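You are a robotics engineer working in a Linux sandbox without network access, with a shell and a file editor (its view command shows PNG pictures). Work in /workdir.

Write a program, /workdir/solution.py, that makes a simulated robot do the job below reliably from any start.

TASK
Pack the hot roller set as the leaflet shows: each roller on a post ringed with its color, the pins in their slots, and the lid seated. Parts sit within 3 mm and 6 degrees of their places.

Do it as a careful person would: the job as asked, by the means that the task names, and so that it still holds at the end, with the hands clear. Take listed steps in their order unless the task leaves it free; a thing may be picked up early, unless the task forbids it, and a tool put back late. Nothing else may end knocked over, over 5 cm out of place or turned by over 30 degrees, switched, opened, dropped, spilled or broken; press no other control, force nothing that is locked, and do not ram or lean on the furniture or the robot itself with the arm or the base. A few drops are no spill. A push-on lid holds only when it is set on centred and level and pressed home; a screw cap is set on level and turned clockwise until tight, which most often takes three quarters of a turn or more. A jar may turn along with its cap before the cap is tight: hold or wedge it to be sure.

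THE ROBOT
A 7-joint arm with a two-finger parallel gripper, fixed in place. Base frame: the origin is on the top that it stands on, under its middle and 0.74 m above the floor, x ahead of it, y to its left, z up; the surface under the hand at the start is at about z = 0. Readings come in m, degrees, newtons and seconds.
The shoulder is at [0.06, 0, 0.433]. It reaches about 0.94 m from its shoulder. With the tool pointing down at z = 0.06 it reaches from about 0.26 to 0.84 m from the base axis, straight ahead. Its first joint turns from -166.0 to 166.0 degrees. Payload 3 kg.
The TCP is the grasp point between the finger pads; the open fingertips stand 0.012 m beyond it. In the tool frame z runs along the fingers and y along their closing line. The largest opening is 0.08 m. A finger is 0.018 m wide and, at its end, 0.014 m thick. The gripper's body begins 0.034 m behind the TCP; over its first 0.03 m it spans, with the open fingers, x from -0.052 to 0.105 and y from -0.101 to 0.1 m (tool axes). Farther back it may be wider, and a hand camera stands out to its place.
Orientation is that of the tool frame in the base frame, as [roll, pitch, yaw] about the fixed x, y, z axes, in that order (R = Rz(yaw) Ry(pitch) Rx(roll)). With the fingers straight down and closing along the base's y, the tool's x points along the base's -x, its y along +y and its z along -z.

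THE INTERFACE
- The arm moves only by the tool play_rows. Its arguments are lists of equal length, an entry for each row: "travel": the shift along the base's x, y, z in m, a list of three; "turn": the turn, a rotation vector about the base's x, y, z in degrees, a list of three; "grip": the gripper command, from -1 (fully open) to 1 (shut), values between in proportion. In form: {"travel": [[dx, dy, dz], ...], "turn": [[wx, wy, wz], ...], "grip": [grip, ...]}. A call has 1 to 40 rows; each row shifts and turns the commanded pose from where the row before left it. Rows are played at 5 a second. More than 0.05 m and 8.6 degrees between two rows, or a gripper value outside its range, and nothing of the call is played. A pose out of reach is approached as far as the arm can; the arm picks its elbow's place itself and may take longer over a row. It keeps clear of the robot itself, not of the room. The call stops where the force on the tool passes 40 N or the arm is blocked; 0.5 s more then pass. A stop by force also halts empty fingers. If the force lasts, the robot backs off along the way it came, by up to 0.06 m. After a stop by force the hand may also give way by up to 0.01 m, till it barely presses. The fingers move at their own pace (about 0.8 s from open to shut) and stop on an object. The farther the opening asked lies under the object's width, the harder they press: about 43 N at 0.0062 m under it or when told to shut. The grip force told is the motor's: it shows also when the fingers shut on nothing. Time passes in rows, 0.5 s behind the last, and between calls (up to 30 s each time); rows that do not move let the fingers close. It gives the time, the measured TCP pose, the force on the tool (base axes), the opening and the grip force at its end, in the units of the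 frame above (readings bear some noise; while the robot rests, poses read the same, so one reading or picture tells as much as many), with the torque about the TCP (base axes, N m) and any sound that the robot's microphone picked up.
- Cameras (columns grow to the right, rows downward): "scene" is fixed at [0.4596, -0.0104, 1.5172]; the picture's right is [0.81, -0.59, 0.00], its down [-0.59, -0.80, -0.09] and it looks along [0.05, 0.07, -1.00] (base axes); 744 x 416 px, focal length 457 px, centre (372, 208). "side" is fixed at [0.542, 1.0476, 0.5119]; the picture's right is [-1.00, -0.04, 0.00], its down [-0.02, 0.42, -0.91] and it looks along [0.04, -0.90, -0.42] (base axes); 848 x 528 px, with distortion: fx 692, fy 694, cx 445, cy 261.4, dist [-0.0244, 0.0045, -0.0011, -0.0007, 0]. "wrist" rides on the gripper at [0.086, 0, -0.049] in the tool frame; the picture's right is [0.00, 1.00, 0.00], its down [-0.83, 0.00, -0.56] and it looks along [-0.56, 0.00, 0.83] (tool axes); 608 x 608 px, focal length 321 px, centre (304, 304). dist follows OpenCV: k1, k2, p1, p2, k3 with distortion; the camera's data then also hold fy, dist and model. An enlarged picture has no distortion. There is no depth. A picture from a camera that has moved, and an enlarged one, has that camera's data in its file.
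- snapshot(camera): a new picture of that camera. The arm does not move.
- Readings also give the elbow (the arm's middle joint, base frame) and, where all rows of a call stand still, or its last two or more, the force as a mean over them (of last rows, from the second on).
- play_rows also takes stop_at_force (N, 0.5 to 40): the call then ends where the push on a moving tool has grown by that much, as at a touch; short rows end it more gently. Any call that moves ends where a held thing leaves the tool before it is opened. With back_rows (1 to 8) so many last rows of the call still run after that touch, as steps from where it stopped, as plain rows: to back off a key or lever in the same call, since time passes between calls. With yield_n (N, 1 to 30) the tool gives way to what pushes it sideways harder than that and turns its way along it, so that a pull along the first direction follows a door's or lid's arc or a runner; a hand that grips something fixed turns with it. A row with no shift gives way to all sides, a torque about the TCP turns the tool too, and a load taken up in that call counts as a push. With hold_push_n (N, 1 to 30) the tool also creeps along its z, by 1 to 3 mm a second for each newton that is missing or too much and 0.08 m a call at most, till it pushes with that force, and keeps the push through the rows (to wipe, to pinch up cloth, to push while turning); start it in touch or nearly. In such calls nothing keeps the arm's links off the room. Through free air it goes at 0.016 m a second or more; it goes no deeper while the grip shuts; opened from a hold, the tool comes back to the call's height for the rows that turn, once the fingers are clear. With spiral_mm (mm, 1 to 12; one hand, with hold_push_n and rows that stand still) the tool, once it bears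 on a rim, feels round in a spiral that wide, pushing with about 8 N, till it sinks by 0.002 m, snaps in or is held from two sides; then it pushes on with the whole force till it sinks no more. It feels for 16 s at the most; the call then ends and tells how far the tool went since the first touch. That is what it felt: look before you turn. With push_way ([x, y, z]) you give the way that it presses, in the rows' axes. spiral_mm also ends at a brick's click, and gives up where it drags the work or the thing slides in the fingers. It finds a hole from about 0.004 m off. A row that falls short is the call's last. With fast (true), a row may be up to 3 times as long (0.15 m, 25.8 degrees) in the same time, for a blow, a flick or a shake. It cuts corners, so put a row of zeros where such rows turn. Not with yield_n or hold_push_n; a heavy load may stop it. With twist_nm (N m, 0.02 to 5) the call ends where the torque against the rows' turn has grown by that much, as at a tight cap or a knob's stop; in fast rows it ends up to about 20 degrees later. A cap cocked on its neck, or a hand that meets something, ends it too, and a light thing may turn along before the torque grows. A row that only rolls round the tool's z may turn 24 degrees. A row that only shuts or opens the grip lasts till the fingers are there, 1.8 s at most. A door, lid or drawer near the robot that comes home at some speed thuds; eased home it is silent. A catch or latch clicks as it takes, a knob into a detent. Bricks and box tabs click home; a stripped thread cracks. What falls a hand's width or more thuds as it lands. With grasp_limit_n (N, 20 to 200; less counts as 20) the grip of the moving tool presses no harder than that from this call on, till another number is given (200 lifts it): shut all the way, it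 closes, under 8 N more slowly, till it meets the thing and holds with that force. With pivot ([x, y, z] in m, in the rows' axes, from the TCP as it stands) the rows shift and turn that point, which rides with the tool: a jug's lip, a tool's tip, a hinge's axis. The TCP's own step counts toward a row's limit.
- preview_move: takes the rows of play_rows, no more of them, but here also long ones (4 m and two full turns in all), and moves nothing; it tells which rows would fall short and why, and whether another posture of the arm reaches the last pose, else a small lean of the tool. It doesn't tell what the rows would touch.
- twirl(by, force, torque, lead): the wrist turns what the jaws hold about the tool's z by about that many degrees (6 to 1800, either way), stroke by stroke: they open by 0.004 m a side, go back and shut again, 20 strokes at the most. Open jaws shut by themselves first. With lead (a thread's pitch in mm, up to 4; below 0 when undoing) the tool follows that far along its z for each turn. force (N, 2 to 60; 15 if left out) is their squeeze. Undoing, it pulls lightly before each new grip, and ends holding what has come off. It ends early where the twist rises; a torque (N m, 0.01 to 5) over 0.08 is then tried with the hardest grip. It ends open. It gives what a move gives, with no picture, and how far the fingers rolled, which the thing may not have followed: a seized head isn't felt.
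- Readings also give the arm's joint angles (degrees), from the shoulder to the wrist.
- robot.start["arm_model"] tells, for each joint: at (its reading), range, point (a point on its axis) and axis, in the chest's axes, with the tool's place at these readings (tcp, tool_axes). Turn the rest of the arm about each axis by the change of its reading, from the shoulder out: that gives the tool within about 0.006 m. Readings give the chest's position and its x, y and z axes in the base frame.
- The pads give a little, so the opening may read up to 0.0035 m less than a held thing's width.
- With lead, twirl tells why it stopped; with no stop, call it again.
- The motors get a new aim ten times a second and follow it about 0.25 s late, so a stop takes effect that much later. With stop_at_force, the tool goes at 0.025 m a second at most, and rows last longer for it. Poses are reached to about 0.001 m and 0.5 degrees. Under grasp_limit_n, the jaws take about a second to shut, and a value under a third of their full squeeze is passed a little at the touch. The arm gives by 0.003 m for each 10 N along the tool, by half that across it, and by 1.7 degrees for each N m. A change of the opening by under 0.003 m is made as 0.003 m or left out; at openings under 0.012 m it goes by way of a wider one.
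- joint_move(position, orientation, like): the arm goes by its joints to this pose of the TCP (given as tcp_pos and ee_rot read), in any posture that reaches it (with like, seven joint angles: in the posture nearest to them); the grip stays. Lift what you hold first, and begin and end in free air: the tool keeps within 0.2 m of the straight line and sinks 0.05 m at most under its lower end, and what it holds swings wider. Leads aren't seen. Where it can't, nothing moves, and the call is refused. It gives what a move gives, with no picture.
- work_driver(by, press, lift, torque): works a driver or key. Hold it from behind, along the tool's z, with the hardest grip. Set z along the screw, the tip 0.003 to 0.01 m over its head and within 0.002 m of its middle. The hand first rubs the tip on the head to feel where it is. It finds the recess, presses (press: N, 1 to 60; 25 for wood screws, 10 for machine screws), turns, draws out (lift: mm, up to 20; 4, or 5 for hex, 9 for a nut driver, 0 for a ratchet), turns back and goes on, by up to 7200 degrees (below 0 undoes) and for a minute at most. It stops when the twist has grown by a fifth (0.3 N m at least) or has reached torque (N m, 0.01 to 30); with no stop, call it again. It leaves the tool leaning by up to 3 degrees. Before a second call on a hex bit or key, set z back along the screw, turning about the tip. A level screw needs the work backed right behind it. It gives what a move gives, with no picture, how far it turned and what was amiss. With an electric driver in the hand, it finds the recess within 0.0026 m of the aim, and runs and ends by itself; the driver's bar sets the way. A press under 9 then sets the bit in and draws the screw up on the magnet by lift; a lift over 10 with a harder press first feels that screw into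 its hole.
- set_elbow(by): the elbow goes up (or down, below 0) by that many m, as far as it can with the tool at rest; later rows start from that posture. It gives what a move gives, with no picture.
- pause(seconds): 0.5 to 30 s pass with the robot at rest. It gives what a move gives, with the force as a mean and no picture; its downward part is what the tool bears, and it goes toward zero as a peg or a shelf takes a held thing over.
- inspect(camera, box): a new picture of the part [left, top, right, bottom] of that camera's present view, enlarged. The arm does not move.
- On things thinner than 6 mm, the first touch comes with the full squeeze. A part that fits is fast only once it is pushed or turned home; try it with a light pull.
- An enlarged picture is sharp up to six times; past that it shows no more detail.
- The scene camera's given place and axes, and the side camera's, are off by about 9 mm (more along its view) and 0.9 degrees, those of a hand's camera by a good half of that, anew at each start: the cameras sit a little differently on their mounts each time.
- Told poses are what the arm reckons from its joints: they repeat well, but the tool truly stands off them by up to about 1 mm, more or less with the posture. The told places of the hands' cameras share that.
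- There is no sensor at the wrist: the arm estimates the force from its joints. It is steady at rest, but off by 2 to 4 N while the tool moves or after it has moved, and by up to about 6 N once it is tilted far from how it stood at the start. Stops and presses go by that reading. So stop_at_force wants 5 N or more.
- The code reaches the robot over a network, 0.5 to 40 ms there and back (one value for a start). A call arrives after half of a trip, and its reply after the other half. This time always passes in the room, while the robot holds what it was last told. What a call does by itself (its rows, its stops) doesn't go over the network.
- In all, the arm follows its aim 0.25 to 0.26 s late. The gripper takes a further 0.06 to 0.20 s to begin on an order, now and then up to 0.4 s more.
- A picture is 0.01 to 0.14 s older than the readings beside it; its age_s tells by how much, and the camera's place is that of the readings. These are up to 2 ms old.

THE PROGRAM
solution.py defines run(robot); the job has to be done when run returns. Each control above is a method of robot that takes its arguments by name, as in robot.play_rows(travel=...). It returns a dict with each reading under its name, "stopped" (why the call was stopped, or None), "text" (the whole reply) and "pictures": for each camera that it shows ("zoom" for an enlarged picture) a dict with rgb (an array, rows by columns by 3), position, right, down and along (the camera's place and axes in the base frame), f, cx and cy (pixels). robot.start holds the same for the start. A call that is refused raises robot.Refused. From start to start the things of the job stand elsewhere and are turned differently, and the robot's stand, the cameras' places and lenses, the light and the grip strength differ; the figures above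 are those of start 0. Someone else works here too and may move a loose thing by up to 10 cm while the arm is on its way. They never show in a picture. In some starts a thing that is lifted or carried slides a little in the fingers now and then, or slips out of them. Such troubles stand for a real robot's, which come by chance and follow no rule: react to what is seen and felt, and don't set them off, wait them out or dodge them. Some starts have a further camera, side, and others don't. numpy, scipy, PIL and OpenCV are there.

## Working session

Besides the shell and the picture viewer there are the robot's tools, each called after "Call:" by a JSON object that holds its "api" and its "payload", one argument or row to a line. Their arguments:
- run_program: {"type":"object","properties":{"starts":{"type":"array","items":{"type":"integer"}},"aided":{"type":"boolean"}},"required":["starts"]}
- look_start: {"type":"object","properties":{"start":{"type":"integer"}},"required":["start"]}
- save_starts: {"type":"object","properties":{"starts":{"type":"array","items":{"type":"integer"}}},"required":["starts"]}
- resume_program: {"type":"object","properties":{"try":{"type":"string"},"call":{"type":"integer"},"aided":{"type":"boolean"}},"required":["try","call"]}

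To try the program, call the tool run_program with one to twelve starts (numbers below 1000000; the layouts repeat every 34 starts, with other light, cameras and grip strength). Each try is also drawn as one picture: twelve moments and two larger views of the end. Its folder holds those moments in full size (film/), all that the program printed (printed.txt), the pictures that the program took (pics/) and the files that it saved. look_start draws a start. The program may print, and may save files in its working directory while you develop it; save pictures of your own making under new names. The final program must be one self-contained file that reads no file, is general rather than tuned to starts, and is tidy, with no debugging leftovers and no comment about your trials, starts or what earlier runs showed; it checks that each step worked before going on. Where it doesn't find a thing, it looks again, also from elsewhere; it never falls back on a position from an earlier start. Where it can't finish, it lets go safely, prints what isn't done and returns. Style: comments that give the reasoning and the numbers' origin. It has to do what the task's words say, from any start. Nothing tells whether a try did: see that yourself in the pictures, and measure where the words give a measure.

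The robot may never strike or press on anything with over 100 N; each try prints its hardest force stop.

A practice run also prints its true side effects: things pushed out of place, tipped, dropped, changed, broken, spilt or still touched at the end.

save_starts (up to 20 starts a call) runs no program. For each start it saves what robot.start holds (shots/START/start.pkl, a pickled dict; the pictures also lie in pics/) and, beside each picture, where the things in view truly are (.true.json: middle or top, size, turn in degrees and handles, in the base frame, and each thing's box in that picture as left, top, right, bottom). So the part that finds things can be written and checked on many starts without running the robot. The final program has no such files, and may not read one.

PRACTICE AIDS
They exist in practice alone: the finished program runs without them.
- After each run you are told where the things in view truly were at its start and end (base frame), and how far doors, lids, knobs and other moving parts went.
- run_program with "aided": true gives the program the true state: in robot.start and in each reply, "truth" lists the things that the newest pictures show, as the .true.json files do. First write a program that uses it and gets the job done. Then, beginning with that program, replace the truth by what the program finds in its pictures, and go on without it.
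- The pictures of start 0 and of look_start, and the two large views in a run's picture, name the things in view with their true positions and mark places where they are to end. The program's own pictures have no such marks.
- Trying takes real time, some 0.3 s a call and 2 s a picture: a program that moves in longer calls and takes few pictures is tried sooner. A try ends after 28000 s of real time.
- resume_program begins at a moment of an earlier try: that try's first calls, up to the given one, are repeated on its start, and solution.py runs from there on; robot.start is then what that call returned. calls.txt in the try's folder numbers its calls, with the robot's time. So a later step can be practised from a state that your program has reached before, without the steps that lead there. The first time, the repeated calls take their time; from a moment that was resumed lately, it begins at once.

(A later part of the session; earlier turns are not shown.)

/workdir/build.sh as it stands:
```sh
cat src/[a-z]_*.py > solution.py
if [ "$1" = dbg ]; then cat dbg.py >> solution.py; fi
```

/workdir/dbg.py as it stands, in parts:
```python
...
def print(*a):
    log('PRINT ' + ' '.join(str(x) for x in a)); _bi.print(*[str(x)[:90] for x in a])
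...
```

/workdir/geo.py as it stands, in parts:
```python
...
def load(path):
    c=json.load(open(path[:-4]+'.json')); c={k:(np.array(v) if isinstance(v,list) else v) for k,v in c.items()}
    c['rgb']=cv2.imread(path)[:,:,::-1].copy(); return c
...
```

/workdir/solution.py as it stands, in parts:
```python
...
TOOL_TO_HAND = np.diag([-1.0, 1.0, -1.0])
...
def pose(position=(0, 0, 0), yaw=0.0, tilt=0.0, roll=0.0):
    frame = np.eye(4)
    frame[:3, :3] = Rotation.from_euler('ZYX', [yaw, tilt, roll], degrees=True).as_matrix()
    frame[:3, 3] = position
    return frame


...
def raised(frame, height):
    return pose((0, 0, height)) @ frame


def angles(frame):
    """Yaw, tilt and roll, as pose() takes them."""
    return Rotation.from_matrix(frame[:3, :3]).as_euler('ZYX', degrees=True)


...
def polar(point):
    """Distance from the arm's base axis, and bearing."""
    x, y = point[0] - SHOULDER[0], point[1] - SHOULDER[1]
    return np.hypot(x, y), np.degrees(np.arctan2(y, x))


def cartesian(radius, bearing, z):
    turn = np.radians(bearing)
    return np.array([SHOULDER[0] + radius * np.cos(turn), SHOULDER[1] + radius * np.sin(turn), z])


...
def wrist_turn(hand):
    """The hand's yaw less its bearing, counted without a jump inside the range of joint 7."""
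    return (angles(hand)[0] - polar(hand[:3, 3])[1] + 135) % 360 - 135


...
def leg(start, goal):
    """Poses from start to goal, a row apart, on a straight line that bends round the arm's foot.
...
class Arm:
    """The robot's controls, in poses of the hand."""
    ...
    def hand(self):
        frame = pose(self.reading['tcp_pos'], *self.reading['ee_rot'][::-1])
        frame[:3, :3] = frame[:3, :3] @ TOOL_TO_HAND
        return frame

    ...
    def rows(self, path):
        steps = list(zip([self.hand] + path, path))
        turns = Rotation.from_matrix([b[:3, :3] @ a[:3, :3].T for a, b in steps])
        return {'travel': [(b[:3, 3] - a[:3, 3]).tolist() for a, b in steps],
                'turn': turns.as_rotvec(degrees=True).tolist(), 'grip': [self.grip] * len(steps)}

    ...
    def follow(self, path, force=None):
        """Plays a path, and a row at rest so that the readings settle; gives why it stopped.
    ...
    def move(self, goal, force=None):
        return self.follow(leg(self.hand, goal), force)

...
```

```bash
cd /workdir && cat src/b_vision.py
```

```text
# ---------------------------------------------------------------------------------------------
# Pictures

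class Camera:
    """What is learnt about the wrist camera during the run."""

    def __init__(self):
        self.white = np.ones(3, np.float32)
        self.mount = np.zeros(6)             # how it sits off its told pose, as nudge() takes it

    def balance(self, views):
        """Takes the white upper parts of the fingers as neutral; burnt-out pixels don't count."""
        samples = []
        for view in views:
            spots = lattice([-0.005], np.array([-1, 1]) * (view.gap / 2 + 0.018),
                            np.linspace(0.012, 0.022, 20))
            samples.append(view.sample(view.raw, apply(view.hand, spots)))
        samples = np.vstack(samples)
        white = np.median(samples[samples.max(1) <= max(250, samples.max(1).min())], axis=0)
        self.white = (white / white.mean()).astype(np.float32)


class View:
    """One wrist picture, with the poses of the camera and of the hand."""

    def __init__(self, camera, picture, hand, gap, load=None):
        self.camera, self.hand, self.gap, self.load = camera, hand, gap, load
        self.raw = np.ascontiguousarray(np.asarray(picture['rgb'])[..., :3])
        self.focal = picture['f']
        self.centre = np.array([picture['cx'], picture['cy']]) - 0.5   # counted from pixel middles
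        left, _, right = np.linalg.svd(np.array([picture[k] for k in ('right', 'down', 'along')]).T)
        self.told = pose(picture['position'])
        self.told[:3, :3] = left @ right
        self.develop()

    def develop(self):
        """Works out all that depends on the camera's calibration."""
        # The hand, and what it holds (load: points in the hand's frame), hide part of the picture.
        solids = [corners(box) for box in finger_boxes(self.gap) + [HAND_BODY[0]]]
        solids += [] if self.load is None else [self.load]
        hidden = sum(self.hull_mask(apply(self.hand, solid)) for solid in solids)
        self.clear = np.float32(cv2.dilate(hidden, np.ones((13, 13), np.uint8)) == 0)
        self.rgb = self.raw.astype(np.float32) / self.camera.white
        # Ratios of the channels don't change with the light's strength; the 4 calms dark pixels.
        red, green, blue = np.log(cv2.GaussianBlur(self.rgb, (0, 0), 0.8) + 4).transpose(2, 0, 1)
        self.chroma = np.dstack([red - (green + blue) / 2, (green - blue) * 0.866])
        self.hue = np.degrees(np.arctan2(self.chroma[..., 1], self.chroma[..., 0])) % 360
        self.saturation = np.linalg.norm(self.chroma, axis=2)
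        self.grey = self.rgb.mean(2)

    def paint(self, kind):
        low, high, least = PAINT[kind]
        return np.float32((self.hue >= low) & (self.hue < high) & (self.saturation > least))

    def frame(self, mount=None):
        return self.told @ nudge(self.camera.mount if mount is None else mount)

    def project(self, points, mount=None):
        seen = local(self.frame(mount), points)
        return seen[..., :2] / np.maximum(seen[..., 2:], 0.005) * self.focal + self.centre

    def on_plane(self, pixels, z):
        """Where the rays of these pixels meet the height z (far off if they don't)."""
        frame = self.frame()
        flat = (np.asarray(pixels, float) - self.centre) / self.focal
        rays = flat @ frame[:3, :2].T + frame[:3, 2]
        return frame[:3, 3] + rays * (z - frame[2, 3]) / np.minimum(rays[..., 2:], -0.01)

    @staticmethod
    def read(image, pixels):
        """The image between its pixels; zero outside it."""
        pixels = np.clip(pixels, -9, 9999).astype(np.float32)
        if pixels.ndim == 2:
            return cv2.remap(image, pixels[None], None, cv2.INTER_LINEAR)[0]
        return cv2.remap(image, pixels, None, cv2.INTER_LINEAR)

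    def sample(self, image, points):
        return self.read(image, self.project(points))

    def shows(self, points):
        return self.sample(self.clear, points) > 0.99

    def slant(self, point):
        """How far off the vertical the camera sees a point."""
        sight = self.frame()[:3, 3] - point
        return np.degrees(np.arctan2(np.hypot(*sight[:2]), sight[2]))

    def hull_mask(self, points):
        mask = np.zeros(self.raw.shape[:2], np.uint8)
        pixels = np.clip(self.project(points), -9999, 9999).round().astype(np.int32)
        return cv2.fillConvexPoly(mask, cv2.convexHull(pixels), 1)


class Grid:
    """A raster on a horizontal rectangle, to lay pictures flat at a chosen height."""

    def __init__(self, low, high, step):
        self.low, self.step = np.array(low[:2], float), step
        self.x, self.y = np.meshgrid(np.arange(low[0], high[0], step),
                                     np.arange(low[1], high[1], step), indexing='ij')

    def points(self, z):
        return np.dstack([self.x, self.y, np.full_like(self.x, z)])

    def mosaic(self, views, images, z):
        """The mean of the images over the views that show each cell; zero where none does."""
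        total = weight = 0
        for view, image in zip(views, images):
            pixels = view.project(self.points(z))
            total = total + view.read(image * view.clear, pixels)
            weight = weight + view.read(view.clear, pixels)
        return total / np.maximum(weight, 0.5)


TABLE_AREA = ((-0.35, -1.0), (1.05, 1.0))    # all that the arm can reach, and a little more


def best_match(views, grid, template, allowed=lambda yaw: True):
    """Tries a template at every cell and yaw; gives the best pose and its score.

    The template is a list of (images, points, weight): the images, one for each view, should be
    high at the points, which share one height.
    """
    margin = int(max(np.hypot(p[:, 0], p[:, 1]).max() for _, p, _ in template) / grid.step) + 2
    layers = [np.pad(grid.mosaic(views, images, points[0, 2]) * weight / len(points), margin)
              for images, points, weight in template]
    rows, columns = grid.x.shape
    best = (None, -np.inf)
    for yaw in range(0, 360, 3):
        score = np.zeros((rows, columns), np.float32)
        for layer, (_, points, _) in zip(layers, template):
            offsets = np.round(apply(pose(yaw=yaw), points)[:, :2] / grid.step).astype(int)
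            for i, j in offsets + margin:
                score += layer[i:i + rows, j:j + columns]
        score = np.where(allowed(yaw), score, -np.inf)
        cell = np.unravel_index(score.argmax(), score.shape)
        if score[cell] > best[1]:
            best = (pose((grid.x[cell], grid.y[cell], 0), yaw), score[cell])
    return best


# ---------------------------------------------------------------------------------------------
# Fitting a shape to its edges. An edge is (points, outward directions, directions along it, name
# in CONTRAST), in the thing's own frame.

def rectangle_edges(centre, half, contrast, step):
    edges = []
    for axis, side in itertools.product((0, 1), (-1, 1)):
        count = int(2 * half[1 - axis] / step) + 1
        outward = side * np.eye(3)[axis]
        along = (np.arange(count) + 0.5) / count * 1.7 - 0.85         # corners are rounded
        points = centre + outward * half[axis] + np.outer(along * half[1 - axis], np.eye(3)[1 - axis])
        edges.append((points, np.tile(outward, (count, 1)), np.eye(3)[1 - axis], contrast))
    return edges


def circle_edge(centre, radius, contrast, count):
    outward = circle(1, 0, count)
    return centre + radius * outward, outward, np.cross((0, 0, 1), outward), contrast


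def outline_edge(view, frame, kind):
    """The outline of a part's painted body, as this view has it."""
    points = body(kind)
    pixels = view.project(apply(frame, points))
    order = cv2.convexHull(pixels.astype(np.float32), returnPoints=False)[:, 0]
    order = np.append(order, order[0])
    run = np.append(0, np.cumsum(np.linalg.norm(np.diff(pixels[order], axis=0), axis=1) + 1e-9))
    stations = np.linspace(0, run[-1], 48, endpoint=False)
    outline = np.stack([np.interp(stations, run, points[order, k]) for k in range(3)], 1)
    along = np.diff(points[order], axis=0)[np.searchsorted(run, stations, 'right') - 1]
    return outline, outline - points.mean(0), along, kind


def part_shape(kind):
    def shape(view, frame):
        edges = [outline_edge(view, frame, kind)]
        if kind == 'lid':                    # the clear lid shows a tinted line round its top
            edges += rectangle_edges((0, 0, LID[2][1]), (LID[0][1], LID[1][1]), 'lid', 0.008)
        return edges
    return shape


def heater_shape(filled):
    """The heater's edges, without those that posts or packed parts cover."""
    def shape(view, frame):
        eye = local(frame, view.frame()[:3, 3])
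        block = np.array(PIN_BLOCK)
        edges = rectangle_edges(np.append(block[:2].mean(1), block[2, 1]),
                                np.ptp(block[:2], axis=1) / 2, 'bright', 0.008)
        for points, outward, along, contrast in rectangle_edges(
                (0, 0, DECK[2][1]), (DECK[0][1], DECK[1][1]), 'dark', 0.006):
            # A side that faces us is dark down to its foot; the top is rounded by 2 mm.
            facing = (eye - points[0]) @ outward[0] > 0
            points[:, 2] = (DECK[2][0] if facing else DECK[2][1]) - 0.002
            edges.append((points, outward, along, contrast))
        columns = [(0.1135, y, 0.024, PIN_BLOCK[2][1]) for y in np.linspace(-0.045, 0.045, 5)]
        for seat, (kind, (x, y, z)) in enumerate(SEATS[:-1]):
            if seat in filled:
                columns.append((x, y, ROLLER_RADIUS.get(kind, 0.012) + 0.002, z + ROLLER_HEIGHT))
                if kind in ROLLER_RADIUS:
                    edges.append(circle_edge((x, y, z + ROLLER_HEIGHT), DOT_RADIUS, 'bright', 10))
            elif kind in ROLLER_RADIUS:
                columns.append((x, y, POST_TIP_RADIUS[kind] + 0.005, POST_TOP))
                edges.append(circle_edge((x, y, z), ROLLER_RADIUS[kind], kind, 24))
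                edges.append(circle_edge((x, y, POST_TOP), POST_TIP_RADIUS[kind], 'bright', 8))
        shown = []
        for points, outward, along, contrast in edges:
            keep = ~behind_columns(points, eye, np.array(columns))
            along = np.broadcast_to(along, points.shape)
            shown.append((points[keep], outward[keep], along[keep], contrast))
        return shown
    return shape


def behind_columns(points, eye, columns):
    """Which points an upright cylinder (x, y, radius, top) hides from the eye."""
    sight = (eye - points)[:, None]
    offset = columns[:, :2] - points[:, None, :2]
    rise = columns[:, 3] - points[:, 2:]
    share = (sight[..., :2] * offset).sum(2) / ((sight[..., :2] ** 2).sum(2) + 1e-9)
    share = np.clip(share, 0, np.maximum(rise / sight[..., 2], 0))
    miss = np.linalg.norm(sight[..., :2] * share[..., None] - offset, axis=2)
    return ((miss < columns[:, 2]) & (rise > 0.002)).any(1)


def find_edges(view, frame, edges, reach):
    """Looks across each edge point, up to reach pixels, for the steepest fall of its contrast.

    Gives the points that were found, their pixels and normals, and how many were in view.
    """
    points, outward, along = (np.vstack([np.broadcast_to(e[k], e[0].shape) for e in edges])
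                              for k in range(3))
    weights = np.vstack([np.tile(CONTRAST[e[3]], (len(e[0]), 1)) for e in edges])
    pixels = view.project(apply(frame, points))
    tangent = view.project(apply(frame, points + 1e-3 * along)) - pixels
    tangent /= np.linalg.norm(tangent, axis=1, keepdims=True) + 1e-12
    normal = tangent[:, ::-1] * (1, -1)
    away = view.project(apply(frame, points + 1e-3 * outward)) - pixels
    normal *= np.sign((away * normal).sum(1, keepdims=True))
    steps = np.arange(-reach - 1, reach + 1.1, 0.5)
    lines = pixels[:, None] + steps[:, None] * normal[:, None]
    colours = sum(view.read(view.rgb, lines + k * tangent[:, None]) for k in (-1, 0, 1)) / 3
    fall = -2 * gaussian_filter1d((colours * weights[:, None]).sum(2), 1.6, order=1, mode='nearest')
    peak = np.clip(fall.argmax(1), 1, len(steps) - 2)
    before, at, after = (fall[np.arange(len(peak)), peak + k] for k in (-1, 0, 1))
    offset = steps[peak] + 0.25 * (after - before) / np.maximum(2 * at - before - after, 1e-6)
    in_view = view.read(view.clear, lines).min(1) > 0.99
    # Grain makes slopes of up to about one grey level a pixel.
    found = in_view & (at > 1.2) & (fall.argmax(1) == peak)
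    return points[found], (pixels + offset[:, None] * normal)[found], normal[found], in_view.sum()


def fit(views, shape, frame, freedom, reaches=(10, 6, 3, 2), calibrate=False):
    """Moves a shape from a first guess onto its edges; gives its pose and the share that agrees.

    freedom holds how far off the guess may be (m, degrees) along and about the base's axes. With
    calibrate, the camera's mount is fitted too; the data sheet has it off by 5 mm and 0.5 degrees.
    """
    camera = views[0].camera
    spread = np.array(list(freedom) + [0.005 * calibrate] * 3 + [0.5 * calibrate] * 3, float)
    spread[[3, 4, 5, 9, 10, 11]] *= np.pi / 180
    free = np.flatnonzero(spread)
    first_mount = camera.mount
    pivot = pose(frame[:3, 3])
    carried = np.linalg.inv(pivot) @ frame

    def unpack(values):
        change = np.zeros(12)
        change[free] = values * spread[free]
        return pivot @ nudge(change[:6]) @ carried, first_mount + change[6:]

    def misses(values):
        moved, mount = unpack(values)
        return np.concatenate([((view.project(apply(moved, points), mount) - pixels) * normal).sum(1)
                               for view, (points, pixels, normal, _) in zip(views, found)])

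    values = np.zeros(len(free))
    for reach in reaches:
        moved, camera.mount = unpack(values)
        found = [find_edges(view, moved, shape(view, moved), reach) for view in views]
        # Cauchy's loss lets go of points that caught some other edge.
        values = least_squares(lambda v: np.append(misses(v), 0.3 * v), values, loss='cauchy',
                               f_scale=max(0.4, reach / 5), max_nfev=15).x
    moved, camera.mount = unpack(values)
    return moved, (np.abs(misses(values)) < 1.2).sum() / max(sum(f[3] for f in found), 20)


ON_TABLE = (0.01, 0.01, 0, 0, 0, 5)          # freedom of a thing that stands on the table
ANYHOW = (0.005, 0.005, 0.005, 5, 5, 5)


# ---------------------------------------------------------------------------------------------
# Finding the things

def table_likeness(views, heater):
    """For each view, 1 where a pixel has the table's colour, which prevails round the heater."""
    round_about = apply(heater, np.vstack([circle(radius, 0, 60) for radius in (0.19, 0.22)]))
    round_about = np.vstack([round_about, apply(heater, lattice(np.linspace(-0.15, 0.15, 30),
                                                                [-0.11, 0.11], [0]))])
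    colour = np.median(np.vstack([view.sample(view.chroma, round_about[view.shows(round_about)])
                                  for view in views if view.shows(round_about).any()]), axis=0)
    return [np.float32(np.linalg.norm(view.chroma - colour, axis=2) < 0.07) for view in views]


def find_heater(views, filled):
    """A dark deck in a white rim, with the right paint at each post; None if nothing is like it."""
    def paler(view):
        return np.clip(np.log((view.grey + 4) / (cv2.blur(view.grey, (61, 61)) + 4)), -0.5, 0.5)

    pale = [paler(view) for view in views]
    template = [(pale, lattice(np.linspace(-0.13, 0.08, 8), [-0.06, 0, 0.06], [DECK[2][1]]), -1),
                (pale, lattice(np.linspace(-0.14, 0.14, 8), [-0.076, 0.076], [DECK[2][0]]), 1),
                (pale, lattice([0.1135], np.linspace(-0.036, 0.036, 4), [PIN_BLOCK[2][1]]), 0.5)]
    for kind, radius in ROLLER_RADIUS.items():
        paint = [view.paint(kind) for view in views]
        seats = [(index, at) for index, (k, at) in enumerate(SEATS) if k == kind]
        template += [(paint, circle(0.75 * radius, ROLLER_HEIGHT * (index in filled), 4) + at,
                      0.6 / len(seats)) for index, at in seats]
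    guess, score = best_match(views, Grid(*TABLE_AREA, 0.006), template)
    if score < 1.0:                          # a full match scores about 2
        return None
    return fit(views, heater_shape(filled), guess, ON_TABLE)[0]


def find_leaflet(views, heater):
    """A sheet full of print that rises from the table and faces the robot."""
    table = table_likeness(views, heater)
    paper, ink = [], []
    for view, is_table in zip(views, table):
        paper.append((1 - is_table) * np.float32(view.saturation < 0.3))
        dent = np.log((cv2.medianBlur(view.grey.astype(np.uint8), 9) + 4.0)
                      / (cv2.GaussianBlur(view.grey, (0, 0), 0.7) + 4))
        ink.append(np.minimum(4 * cv2.blur(np.float32(dent > 0.1), (15, 15)), 1) * paper[-1])
    half = LEAFLET_WIDTH / 2
    across = np.linspace(-half + 0.012, half - 0.012, 12)
    template = [(paper, leaflet_points(across, [0.01]), 1),
                (table, lattice([-0.012], across, [0]), 1)]
    for z in (0.02, 0.05):
        template += [(paper, leaflet_points(across[[0, -1]], [z]), 0.25),
                     (table, leaflet_points([-half - 0.012, half + 0.012], [z]), 0.25)]
    for z in (0.05, 0.12, 0.19):
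        template.append((ink, leaflet_points(across, [z]), 0.7))
    grid = Grid(*TABLE_AREA, 0.008)
    radius, bearing = polar((grid.x, grid.y))
    in_range = (radius > INNER) & (radius < 1.0)
    guess, score = best_match(views, grid, template,
                              lambda yaw: in_range & (np.cos(np.radians(yaw - bearing)) > 0.3))
    edges = [(lattice([0], np.linspace(-0.2, 0.2, 30), [0]), (-1, 0, 0), (0, 1, 0), 'paper')]
    edges += [(leaflet_points([side * half], np.linspace(0.01, 0.12, 10)), (0, side, 0),
               (LEAFLET_LEAN, 0, 1), 'paper') for side in (-1, 1)]
    frame, _ = fit(views, lambda view, frame: edges, guess, ON_TABLE)
    return frame if score > 2.8 else None    # a full match scores about 4


def find_dots(view, kind, z):
    """The middles of upright rollers' tops at the height z: a pale dot in a disc of their paint."""
    paint = view.paint(kind)
    spots = view.on_plane(np.argwhere(paint[::3, ::3])[:, ::-1] * 3, z)
    spots = spots[polar(spots.T)[0] < 1.0]
    if not len(spots):
        return []
    grid = Grid(spots.min(0) - 0.02, spots.max(0) + 0.02, 0.0012)
    pixels = view.project(grid.points(z))
    distance = np.hypot(*np.mgrid[-15:16, -15:16]) * grid.step

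    def mean(image, inner, outer):
        kernel = np.float32((distance >= inner) & (distance < outer))
        return cv2.filter2D(view.read(image, pixels), -1, kernel / kernel.sum())

    rim = (DOT_RADIUS + 0.003, ROLLER_RADIUS[kind] - 0.003)
    # Light and shade leave the saturation alone; the dot takes it down, even when it is blurred.
    fade = 1 - mean(view.saturation, 0, DOT_RADIUS) / np.maximum(mean(view.saturation, *rim), 0.1)
    fade[(mean(paint, *rim) < 0.85) | (mean(view.grey, 0, DOT_RADIUS) < mean(view.grey, *rim))] = 0
    dots = []
    while fade.max() > 0.35:                 # a dot fades it by half or more, a rim by a seventh
        peak = np.unravel_index(fade.argmax(), fade.shape)
        away = np.hypot(grid.x - grid.x[peak], grid.y - grid.y[peak])
        weight = np.maximum(fade - 0.5 * fade[peak], 0)[away < 0.007]
        dots.append(np.average(grid.points(z)[away < 0.007], axis=0, weights=weight))
        fade[away < 2 * ROLLER_RADIUS[kind] - 0.004] = 0
    return dots


def blobs(paint):
    """Patches of a paint, each as (mask, middle pixel); a glint doesn't break a patch."""
    paint = cv2.morphologyEx(np.uint8(paint), cv2.MORPH_CLOSE, np.ones((5, 5), np.uint8))
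    patches = []
    for contour in cv2.findContours(paint, cv2.RETR_EXTERNAL, cv2.CHAIN_APPROX_SIMPLE)[0]:
        if cv2.contourArea(contour) >= 12:
            mask = cv2.fillConvexPoly(np.zeros_like(paint), cv2.convexHull(contour), 1) > 0
            patches.append((mask, np.argwhere(mask).mean(0)[::-1]))
    return patches


def match_blob(view, mask, point, kind):
    """The pose of a standing pin or lid whose painted body, round point, makes this patch."""
    def overlap(frame):
        hull = view.hull_mask(apply(frame, body(kind))) > 0
        return np.count_nonzero(hull & mask) / max(np.count_nonzero(hull | mask), 1)

    guess = max((pose((point[0], point[1], 0), yaw) @ standing(kind) for yaw in range(0, 180, 12)),
                key=overlap)
    if overlap(guess) < 0.5:
        return None
    frame, share = fit([view], part_shape(kind), guess, ON_TABLE, reaches=(12, 8, 5, 3, 2)
                       if kind == 'lid' else (5, 3, 2))
    # A pin may lean, and a glint may take the colour out of one of its faces.
    least_overlap, least_share = (0.55, 0.35) if kind == 'pin' else (0.6, 0.5)
    return frame if overlap(frame) > least_overlap and share > least_share else None


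def painted_share(view, kind, frame):
    """How much of a part's outline its paint fills, as far as the hand leaves it in view."""
    inside = view.hull_mask(apply(frame, body(kind))) * view.clear
    return (view.paint(kind) * inside).sum() / max(inside.sum(), 1)


def locate(views, evidence, kind, near):
    """The pose, in any attitude, at which a part fills its paint in all views; or None.

    evidence holds an image for each view: 1 on the paint, -1 off it, 0 where it may be hidden.
    """
    evidence = [cv2.GaussianBlur(image, (0, 0), 1.5) for image in evidence]

    def support(points):
        return sum(view.sample(image, points) for view, image in zip(views, evidence)) / len(views)

    # The rays of the paint meet at the part's middle, which may lie on top of the packed rollers.
    around = np.arange(-0.08, 0.08, 0.004)
    cells = lattice(near[0] + around, near[1] + around, around + 0.082).reshape(-1, len(around), 3)
    solidity = gaussian_filter(support(cells).reshape([len(around)] * 3), 1 if kind == 'pin' else 2)
    centre = body(kind).mean(0)
    inside = np.vstack([(body(kind) - centre) * share for share in (0.9, 0.5)])
    # From there a swarm of poses closes in on the best one. A lid can only be tipped a little.
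    chance, count = np.random.default_rng(0), 600
    places = np.tile(cells.reshape(-1, 3)[solidity.argmax()], (count, 1))
    turns = Rotation.from_rotvec(chance.normal(0, (0.1, 0.2, 2) if kind == 'lid' else 2, (count, 3)))
    for spread in np.geomspace(1, 0.05, 16):
        scores = support(inside @ turns.as_matrix().transpose(0, 2, 1) + places[:, None]).mean(1)
        best = np.tile(np.argsort(-scores)[:count // 15], 15)
        step = chance.normal(0, spread, (count, 6)) * (np.arange(count) >= count // 15)[:, None]
        turns = turns[best] * Rotation.from_rotvec(step[:, 3:] * (0.05 if kind == 'lid' else 0.25))
        places = places[best] + 0.006 * step[:, :3]
    frame = nudge(np.append(places[0], turns[0].as_rotvec())) @ pose(-centre)
    if kind != 'lid':
        frame = max((frame, frame @ pose(2 * centre, roll=180)),
                    key=lambda way: sum(right_way_up(view, kind, way) for view in views))
    frame, share = fit(views, part_shape(kind), frame, ANYHOW, reaches=(8, 5, 3, 2))
    return frame if scores.max() > 0.3 and share > 0.35 else None


def right_way_up(view, kind, frame):
    """Tells a part's ends apart: high if a roller's dot or a pin's legs show where frame has them."""
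    if kind == 'pin':
        legs = lattice(PIN_LEGS, [0], np.linspace(0.012, 0.04, 8))
        on, left, right = (view.sample(view.grey, apply(frame, legs + (x, 0, 0)))
                           for x in (0, -0.004, 0.004))
        stripe = np.maximum(np.minimum(on - left, on - right), np.minimum(left - on, right - on))
        return (np.maximum(stripe, 0) * view.shows(apply(frame, legs))).mean()
    dot, rim = (apply(frame, circle(radius, ROLLER_HEIGHT, 12))
                for radius in (DOT_RADIUS / 2, ROLLER_RADIUS[kind] - 0.003))
    sight = view.frame()[:3, 3] - dot[0]
    facing = max(sight @ frame[:3, 2] / np.linalg.norm(sight) - 0.2, 0) * view.shows(dot).all()
    pale, paint = (view.sample(view.grey, points).mean() + 4 for points in (dot, rim))
    return facing * np.log(pale / paint)     # the open end's bore is darker than the paint
```

```bash
cd /workdir && sh build.sh && ls runs | tail -20 && ls runs/013_start65 && sed -n 60,100p runs/013_start65/calls.txt | cut -c1-220 && head -30 runs/013_start65/log.txt | cut -c1-200
```

```text
011_start39
011_start44
011_start45
011_start58
012_start41
012_start45
012_start48
012_start54
012_start60
012_start65
012_start70
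012_start80
013_start45
013_start54
013_start60
013_start65
013_start70
013_start80
014_start65
015_start65
calls.txt
ctx.pkl
film
film.png
log.txt
pics
printed.txt
solution.py
60 70.9 s play_rows
61 73.6 s play_rows
62 75.2 s play_rows
63 77.1 s play_rows
64 78.0 s play_rows
65 78.1 s preview_move
66 82.2 s play_rows
67 82.2 s snapshot
68 83.2 s play_rows
69 86.7 s play_rows
70 88.1 s play_rows
71 89.5 s play_rows
72 89.5 s snapshot
73 93.3 s preview_move
74 93.3 s preview_move
75 94.4 s play_rows
76 94.5 s preview_move
77 97.1 s play_rows
78 97.1 s snapshot
79 98.1 s play_rows
80 99.0 s play_rows
81 101.7 s play_rows
82 103.6 s play_rows
83 105.5 s play_rows
84 106.4 s play_rows
85 106.4 s preview_move
86 111.0 s play_rows
87 111.8 s set_elbow
88 111.9 s snapshot
89 112.8 s play_rows
90 116.5 s play_rows
91 117.2 s play_rows
92 118.1 s play_rows
93 119.4 s play_rows
94 119.5 s snapshot
95 122.1 s preview_move
96 122.1 s preview_move
97 122.1 s preview_move
98 122.2 s preview_move
99 122.2 s preview_move
100 122.2 s preview_move
[36 p11 t38] calibrate share 0.97 mount [-0.9 -3.5 -1.9] [ 0.09 -0.49  0.  ] ERR(0.9 0.8 0.0 yaw0.1 tilt 0)
[36 p11 t38] seek small missing 1 near None
[54 p16 t60] plan jumbo m15.8 z0.050 [0. 0.] w0.040 s0.0080 pick r0.68 [17.  0.] place r0.34 [6. 0.] drop 0.000 seat 1
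[58 p17 t69] approach True ERR(1.9 1.3 0.0 tilt 0)
[62 p17 t75] grip gap 0.0391
   true in hand [-1.1 -0.3  0.4] tilt 0 gap 0.0391
[67 p18 t82] heater True share 0.98 moved 0.1 ERR(0.9 0.9 0.0 yaw0.1 tilt 0)
[72 p19 t90] heater True share 0.97 moved 0.2 ERR(0.6 0.9 0.0 yaw0.1 tilt 0)
[74 p19 t90] plan jumbo m15.6 z0.050 [0. 0.] w0.040 s0.0080 pick r0.27 [24.  0.] place r0.31 [-17.   0.] drop 0.000 seat 0
[78 p20 t97] approach True ERR(0.8 0.4 0.0 tilt 0)
[82 p20 t104] grip gap 0.0380
   true in hand [-0.1 -0.3 -0.1] tilt 0 gap 0.0380
[88 p21 t112] heater True share 0.96 moved 1.2 ERR(1.7 1.3 0.0 yaw0.1 tilt 0)
[90 p21 t116] move short 1.5 guarded 10 F [1.8, -0.4, 2.2] STOP
[94 p22 t119] heater True share 0.98 moved 0.3 ERR(1.4 1.3 0.0 yaw0.1 tilt 0)
   preview: row 7, 8, 9, 10, 15, 16 (row 7: joint 5, 6 at its end (1 is at the shoulder); short by 0.035 m and 1.0 degrees; another posture of the arm reaches the
   preview: row 4, 5, 6, 7, 11, 12, 13, 14, 15, 16 (row 4: joint 5, 6 at its end (1 is at the shoulder); short by 0.012 m and 1.0 degrees; another posture of the 
   preview: row 4, 5, 6, 7, 11, 12, 13, 14, 15, 16 (row 4: joint 5, 6 at its end (1 is at the shoulder); short by 0.012 m and 1.0 degrees; another posture of the 
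   preview: row 7, 8, 9, 10, 15, 16 (row 7: joint 5, 6 at its end (1 is at the shoulder); short by 0.035 m and 1.0 degrees; another posture of the arm reaches the
   preview: row 6, 7, 8, 9, 10, 15, 16 (row 6: joint 5, 6 at its end (1 is at the shoulder); short by 0.008 m and 1.0 degrees; another posture of the arm reaches 
   preview: row 4, 5, 6, 7, 11, 12, 13, 14, 15, 16 (row 4: joint 5, 6 at its end (1 is at the shoulder); short by 0.012 m and 2.0 degrees; another posture of the 
   preview: row 7, 8, 9, 10, 15, 16 (row 7: joint 5, 6 at its end (1 is at the shoulder); short by 0.035 m and 1.0 degrees; another posture of the arm reaches the
   preview: row 4, 5, 6, 7, 8, 9, 10, 15, 16 (row 4: joint 5, 6 at its end (1 is at the shoulder); short by 0.012 m and 1.0 degrees; another posture of the arm re
   preview: row 4, 5, 6, 7, 10, 11, 12, 13, 14, 15 (row 4: joint 5, 6 at its end (1 is at the shoulder); short by 0.012 m and 1.0 degrees; another posture of the 
   preview: row 3, 4, 5, 6, 7, 10, 11, 12, 13, 14, 15, 16 (row 3: joint 5, 6 at its end (1 is at the shoulder); short by 0.027 m and 2.0 degrees; another posture 
   preview: row 4, 5, 6, 7, 10, 11, 12, 13, 14, 15 (row 4: joint 5, 6 at its end (1 is at the shoulder); short by 0.012 m and 1.0 degrees; another posture of the 
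   preview: row 3, 4, 5, 6, 7, 10, 11, 12, 13, 14, 15, 16 (row 3: joint 5, 6 at its end (1 is at the shoulder); short by 0.027 m and 2.0 degrees; another posture 
   preview: row 7, 8, 9, 10, 15, 16 (row 7: joint 5, 6 at its end (1 is at the shoulder); short by 0.035 m and 1.0 degrees; another posture of the arm reaches the
   preview: row 4, 5, 6, 7, 8, 9, 10, 15, 16 (row 4: joint 5, 6 at its end (1 is at the shoulder); short by 0.012 m and 1.0 degrees; another posture of the arm re
   preview: row 6, 7, 8, 9, 10, 15, 16 (row 6: joint 5, 6 at its end (1 is at the shoulder); short by 0.008 m and 1.0 degrees; another posture of the arm reaches 
```

```bash
cd /workdir; python3 -c "
import pickle
s=pickle.load(open('shots/0/start.pkl','rb'))
print(s.keys()); print(s['arm_model'])"; ls
```

```text
dict_keys(['stopped', 'text', 'time_s', 'tcp_pos', 'ee_rot', 'wrist_force', 'torque', 'finger_gap', 'grip_force', 'joint angles', 'elbow', 'chest position', 'chest axes', 'pictures', 'arm_model'])
{'at': [4.11, -6.1, 4.32, 137.79, 0.61, 48.26, 8.01], 'range': [[-164.0, 164.0], [-99.0, 99.0], [-164.0, 164.0], [6.0, 174.0], [-164.0, 164.0], [-33.0, 179.0], [-209.0, 119.0]], 'point': [[0.06, 0.0, 0.0], [0.06, 0.0, 0.0], [0.0265, -0.0024, 0.3142], [0.1076, 0.0097, 0.323], [0.4458, 0.058, 0.1291], [0.4458, 0.058, 0.1291], [0.533, 0.0703, 0.0222]], 'axis': [[0.0, 0.0, 1.0], [-0.0717, 0.9974, 0.0], [-0.106, -0.0076, 0.9943], [-0.1462, 0.9892, -0.008], [0.7394, 0.1039, -0.6652], [-0.1392, 0.9903, -0.0001], [0.0007, 0.0, -1.0]], 'slides': [False, False, False, False, False, False, False], 'tcp': [0.5331, 0.0703, -0.0778], 'tool_axes': [[-1.0, 0.0002, -0.0007], [0.0002, 1.0, 0.0], [0.0007, 0.0, -1.0]]}
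ba.py
ba2.py
ba3.py
build.sh
dbg.py
exp1.py
geo.py
ld.py
leaf.pkl
lib0.py
mont.py
o1.txt
o2.txt
pics
plain.py
plantest.py
pt.sh
rep.py
runs
shots
solution.py
src
src_v1
start0
summ.py
t1.py
t10.py
t11.py
t12.py
t13.py
t14.py
t15.py
t16.py
t2.py
t3.py
t4.py
t5.py
t6.py
t7.py
t8.py
t9.py
t9b.py
```

```bash
cd /workdir && cat > kin.py <<'E'
import pickle,numpy as np
from scipy.spatial.transform import Rotation as R
M=pickle.load(open('shots/0/start.pkl','rb'))['arm_model']; CH=np.array([0,0,.433])
def fk(q,M=M):
    T=np.eye(4); pts=[]; ax=[]
    for a,a0,p,u in zip(q,M['at'],np.array(M['point'])+CH,np.array(M['axis'])):
        pts.append(T[:3,:3]@p+T[:3,3]); ax.append(T[:3,:3]@u)
        r=R.from_rotvec(u/np.linalg.norm(u)*np.radians(a-a0)).as_matrix(); D=np.eye(4); D[:3,:3]=r; D[:3,3]=p-r@p; T=T@D
    tool=np.eye(4); tool[:3,:3]=np.array(M['tool_axes']).T; tool[:3,3]=np.array(M['tcp'])+CH
    return T@tool,np.array(pts),np.array(ax)
if __name__=='__main__':
    import solution as S
    a=np.array([-26,27,53,145,130,-28,-109.]); 
    T,p,_=fk(a); print(T.round(3),p.round(3),S.polar(T[:3,3]))
    b=np.array([S.polar(T[:3,3])[1],-10,0,130,0,55,0])
    for s in np.linspace(0,1,11):
        T,p,_=fk(a+(b-a)*s); print(round(s,1),T[:3,3].round(3),T[:3,2].round(2))
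    c=pickle.load(open('runs/013_start65/ctx.pkl','rb'))
    for i in (19,20,21): h=c[i]['hand']; print(h[:3,3],S.polar(h[:3,3]),S.wrist_turn(h))
E
python3 kin.py; cat exp1.py | head -30; tail -30 runs/015_start65/solution.py; cat runs/015_start65/printed.txt | cut -c1-400
```

```text
[[-1.     0.008 -0.015  0.356]
 [ 0.008  1.    -0.003  0.085]
 [ 0.015 -0.003 -1.     0.169]
 [ 0.     0.     0.     1.   ]] [[ 0.06   0.     0.433]
 [ 0.06   0.     0.433]
 [ 0.189 -0.063  0.715]
 [ 0.258 -0.023  0.692]
 [ 0.388  0.169  0.375]
 [ 0.388  0.169  0.375]
 [ 0.357  0.086  0.269]] (np.float64(0.30790740728525223), np.float64(16.10291428967431))
0.0 [0.356 0.085 0.169] [-0.01 -0.   -1.  ]
0.1 [0.425 0.09  0.173] [ 0.17  0.06 -0.98]
0.2 [0.486 0.105 0.193] [ 0.31  0.15 -0.94]
0.3 [0.534 0.127 0.222] [ 0.38  0.26 -0.89]
0.4 [0.566 0.153 0.257] [ 0.39  0.36 -0.85]
0.5 [0.582 0.177 0.293] [ 0.35  0.42 -0.84]
0.6 [0.585 0.195 0.326] [ 0.28  0.44 -0.85]
0.7 [0.58  0.202 0.357] [ 0.2   0.41 -0.89]
0.8 [0.569 0.195 0.384] [ 0.14  0.32 -0.94]
0.9 [0.557 0.174 0.411] [ 0.1   0.19 -0.98]
1.0 [0.546 0.14  0.44 ] [ 0.08  0.02 -1.  ]
[ 0.3081 -0.1087  0.11  ] (np.float64(0.2708676798734024), np.float64(-23.659657708554985)) 24.059657708554994
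[0.3602 0.0863 0.1701] (np.float64(0.31235833589004797), np.float64(16.038621141520675)) -16.738621141520667
[0.3614 0.0881 0.1661] (np.float64(0.3140120539087632), np.float64(16.293778018324982)) -16.993778018324974

def _pack(self):
    self.survey(); w=self.world; arm=self.arm
    lid=w.parts('lid')[0]
    for turn,h in ((-90,.18),(0,.25),(90,.18),(180,.25),(45,.3),(-45,.2)):
        self.go_over(lid.frame[:3,3],h,turn); self.look()
    w.filled=set()
    part,plan=self.approach('lid'); self.grip(part,plan); self.lift(part,plan); self.picture()
    goal=self.aim(plan)
    arm.move(raised(goal,.03)); self.picture()
    st=arm.move(raised(goal,-.004),stop_at_force=10); log('put',self,arm.hand[2,3]-goal[2,3],st); self.picture()
    for f in (10,20,28):
        arm.reading=self.robot.play_rows(travel=[[0,0,0]]*12,turn=[[0,0,0]]*12,grip=[arm.grip]*12,hold_push_n=f,push_way=[0,0,-1])
        log('press',self,f,arm.hand[2,3]-goal[2,3],arm.reading['text']); self.picture()
    arm.move(raised(arm.hand,.006)); log('up',self,arm.hand[2,3]-goal[2,3],arm.reading['wrist_force']); self.picture()
    arm.move(goal,stop_at_force=10)
    arm.set_gap(.03); self.held=None; arm.move(raised(goal,.07)); w.filled={14}; self.picture()
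    for turn,h in ((-90,.25),(90,.3)):
        self.go_over(w.heater[:3,3],h,turn); self.picture()
Job.pack=_pack
        with contextlib.suppress(Setback, self.robot.Refused):
            if self.carried is not None:
                self.put_back()
            self.arm.move(self.bulk.lifted(self.arm.hand, CRUISE + HOVER), TOUCH)
        left = [f'{len(self.world.open_seats(kind))} x {name(kind)}'
                for kind in filter(self.world.open_seats, KINDS)]
        print(f'Not done; still to be packed: {", ".join(left)}.' if left
              else 'Done: all rollers and pins are packed and the lid is seated.')


def run(robot):
    job = Job(robot)
    try:
        job.pack()
    finally:
        job.wind_up()


def run(robot):
    arm = Arm(robot); arm.grip = 1
    def show(tag): print(tag, np.round(polar(arm.hand[:3, 3]), 3), round(arm.hand[2, 3], 3), round(wrist_turn(arm.hand)), np.round(angles(arm.hand)[1:]), arm.reading['joint angles'], arm.reading['time_s'], arm.reading['stopped'], arm.gap)
    r, b = polar(arm.hand[:3, 3])
    for rr in (0.28, 0.33, 0.4):
        print(rr, [arm.can_follow(leg(arm.hand, pose(cartesian(rr, b, z), angles(arm.hand)[0]))) for z in (0.22, 0.28, 0.35, 0.42)])
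    arm.move(raised(arm.hand, 0.2)); show('rise')
    goal = pose(cartesian(0.45, b, 0.42), b)
    rot = Rotation.from_matrix(goal[:3, :3] @ TOOL_TO_HAND).as_euler('xyz', degrees=True)
    arm.reading = robot.joint_move(position=goal[:3, 3].tolist(), orientation=rot.tolist(), like=[b, -10, 0, 130, 0, 55, 0])
    show('joint'); print(arm.reading['text'][-300:])
    arm.move(pose(cartesian(0.6, b, 0.25), b)); show('after')
0.28 [True, False, False, False]
0.33 [True, False, False, False]
0.4 [False, False, False, False]
rise [ 0.312 16.102] 0.246 -17 [-0. -0.] [-29.1, 11.3, 50.5, 140.8, 163.3, -32.8, -144.6] 112.4 None 0.038
Traceback (most recent call last):
  File "solution.py", line 1877, in run
    arm.reading = robot.joint_move(position=goal[:3, 3].tolist(), orientation=rot.tolist(), like=[b, -10, 0, 130, 0, 55, 0])
                  ~~~~~~~~~~~~~~~~^^^^^^^^^^^^^^^^^^^^^^^^^^^^^^^^^^^^^^^^^^^^^^^^^^^^^^^^^^^^^^^^^^^^^^^^^^^^^^^^^^^^^^^^^^
Refused: it found no way there; nothing moved
```

```bash
cd /workdir && sh build.sh && cat >> solution.py <<'E'


def run(robot):
    arm = Arm(robot); arm.grip = 1
    def show(tag): print(tag, np.round(polar(arm.hand[:3, 3]), 3), round(arm.hand[2, 3], 3), round(wrist_turn(arm.hand)), np.round(angles(arm.hand)[1:]), arm.reading['joint angles'], round(arm.reading['time_s'],1), arm.reading['stopped'])
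    def steps(goal, tag):
        path = leg(arm.hand, goal)
        for i in range(0, len(path), 2):
            arm.follow(path[i:i+2]); show(tag)
    show('start')
    r, b = polar(arm.hand[:3, 3])
    steps(raised(arm.hand, 0.075), 'up')
    steps(pose(cartesian(0.312, 16.04, 0.185), 16.04-16.7), 'across')
    def jm(goal, like, tag):
        rot = Rotation.from_matrix(goal[:3, :3] @ TOOL_TO_HAND).as_euler('xyz', degrees=True)
        try:
            arm.reading = robot.joint_move(position=goal[:3, 3].tolist(), orientation=rot.tolist(), **({'like': like} if like else {}))
            show(tag); return True
        except robot.Refused as e:
            print(tag, 'refused', e)
    b = 16
    for rr, z, like in ((0.312, 0.185, [b, -5, 0, 160, 0, 15, 0]), (0.4, 0.25, [b, 0, 0, 150, 0, 30, 0]), (0.45, 0.35, [b, -6, 0, 138, 0, 48, 0]), (0.45, 0.35, None)):
        if jm(pose(cartesian(rr, b, z), b), like, 'jm %s %s' % (rr, z)): break
E
echo
```

```text
(no output)
```

Call:
{"api": "resume_program", "payload": {
  "try": "013_start65",
  "call": 84
}}

```text
start 65: the program ran to its end; ended at 113 s after 9 calls; force stops 0; side effects: hr jumbo is still touched; picture: runs/016_start65/film.png
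truly, at the start (base frame, m): roller heater middle [0.413, -0.015, 0.046], turned -46.0 degrees; jumbo roller middle [0.71, -0.195, 0.031], turned 60.0 degrees; jumbo roller middle [0.308, -0.109, 0.031], turned 11.0 degrees; jumbo roller middle [0.579, -0.308, 0.031], turned -44.0 degrees; jumbo roller middle [0.744, -0.117, 0.031], turned -60.0 degrees; large roller middle [0.511, 0.091, 0.031], turned -92.0 degrees; large roller middle [0.635, -0.151, 0.031], turned -131.0 degrees; large roller middle [0.782, -0.387, 0.031], turned -125.0 degrees; small roller middle [0.673, -0.082, 0.031], turned 118.0 degrees; small roller middle [0.821, -0.135, 0.031], turned 127.0 degrees; roller pin middle [0.245, 0.128, 0.035], turned -48.0 degrees; roller pin middle [0.267, 0.148, 0.035], turned -48.0 degrees; roller pin middle [0.29, 0.168, 0.035], turned -48.0 degrees; roller pin middle [0.309, 0.186, 0.035], turned -48.0 degrees; roller pin middle [0.332, 0.206, 0.035], turned -48.0 degrees; roller lid middle [0.247, 0.361, 0.051], turned -151.0 degrees
truly, at the end (base frame, m): roller heater middle [0.413, -0.015, 0.046], turned -46.0 degrees; jumbo roller middle [0.398, 0.047, 0.077], turned 75.0 degrees; jumbo roller middle [0.36, 0.086, 0.166], turned 11.0 degrees; jumbo roller middle [0.579, -0.308, 0.031], turned -44.0 degrees; jumbo roller middle [0.744, -0.117, 0.031], turned -60.0 degrees; large roller middle [0.511, 0.091, 0.031], turned -92.0 degrees; large roller middle [0.635, -0.151, 0.031], turned -131.0 degrees; large roller middle [0.782, -0.387, 0.031], turned -125.0 degrees; small roller middle [0.673, -0.082, 0.031], turned 118.0 degrees; small roller middle [0.821, -0.135, 0.031], turned 127.0 degrees; roller pin middle [0.245, 0.128, 0.035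], turned -48.0 degrees; roller pin middle [0.267, 0.148, 0.035], turned -48.0 degrees; roller pin middle [0.29, 0.168, 0.035], turned -48.0 degrees; roller pin middle [0.309, 0.186, 0.035], turned -48.0 degrees; roller pin middle [0.332, 0.206, 0.035], turned -48.0 degrees; roller lid middle [0.247, 0.361, 0.051], turned -151.0 degrees
start [  0.271 -23.487] 0.11 23 [-0. -0.] [-32.6, 18.4, 15.9, 172.2, 26.3, -11.4, -43.3] 106.4 None
up [  0.271 -23.504] 0.16 24 [-0. -0.] [-69.7, 24.5, 59.8, 155.9, 116.0, -23.8, -130.4] 108.8 None
up [  0.273 -23.508] 0.186 24 [-0.  0.] [-81.2, 24.4, 70.5, 154.4, 124.3, -27.9, -140.3] 109.7 None
across [ 0.285 -9.743] 0.185 10 [-0.  0.] [-64.5, 25.2, 67.1, 151.7, 125.5, -28.6, -128.8] 110.8 None
across [0.299 3.391] 0.186 -4 [ 0. -0.] [-49.4, 27.3, 65.1, 148.6, 125.4, -30.9, -116.2] 112.0 None
across [ 0.313 16.086] 0.185 -17 [-0.  0.] [-33.0, 27.1, 60.5, 145.3, 129.0, -30.6, -108.3] 113.1 None
jm 0.312 0.185 refused it found no way there; nothing moved
jm 0.4 0.25 refused it found no way there; nothing moved
jm 0.45 0.35 refused it found no way there; nothing moved
jm 0.45 0.35 refused it found no way there; nothing moved
```

```bash
cd /workdir && sh build.sh && cat >> solution.py <<'E'


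def run(robot):
    arm = Arm(robot); arm.grip = 1
    def show(tag): print(tag, np.round(polar(arm.hand[:3, 3]), 3), round(arm.hand[2, 3], 3), round(wrist_turn(arm.hand)), np.round(angles(arm.hand)[1:]), arm.reading['joint angles'], round(arm.reading['time_s'],1), arm.reading['stopped'], arm.reading['elbow'])
    def steps(goal, tag):
        path = leg(arm.hand, goal)
        for i in range(0, len(path), 3):
            arm.follow(path[i:i+3]); show(tag)
    def jm(goal, like, tag):
        rot = Rotation.from_matrix(goal[:3, :3] @ TOOL_TO_HAND).as_euler('xyz', degrees=True)
        try:
            arm.reading = robot.joint_move(position=goal[:3, 3].tolist(), orientation=rot.tolist(), **({'like': like} if like else {}))
            show(tag); return True
        except robot.Refused as e:
            print(tag, 'refused', e)
    show('start')
    arm.move(raised(arm.hand, 0.075))
    arm.move(pose(cartesian(0.3, -10, 0.2), -10)); show('flipped')
    print(robot.preview_move(**arm.rows(leg(arm.hand, pose(cartesian(0.55, -10, 0.25), -10))))['text'])
    b = -10
    jm(arm.hand, None, 'same')
    jm(raised(arm.hand, .02), [float(q) for q in arm.reading['joint angles']], 'same like')
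    ok = False
    for rr, z, turn, like in ((0.55, 0.25, 0, None), (0.55, 0.25, 0, [b, 20, 0, 120, 0, 40, 0]), (0.6, 0.4, 90, None), (0.6, 0.4, -90, None)):
        if jm(pose(cartesian(rr, b, z), b + turn), like, 'jm %s %s' % (rr, z)): ok = True; break
    if not ok:
        for by in (-0.05, 0.05, 0.05):
            arm.reading = robot.set_elbow(by=by); show('elbow %s' % by)
        steps(pose(cartesian(0.29, b, 0.17), b), 'in')
        steps(pose(cartesian(0.29, b, 0.17), b + 90), 'turn')
        steps(pose(cartesian(0.29, b, 0.17), b + 0), 'back')
        steps(pose(cartesian(0.45, b, 0.2), b + 0), 'out')
E
echo
```

```text
(no output)
```

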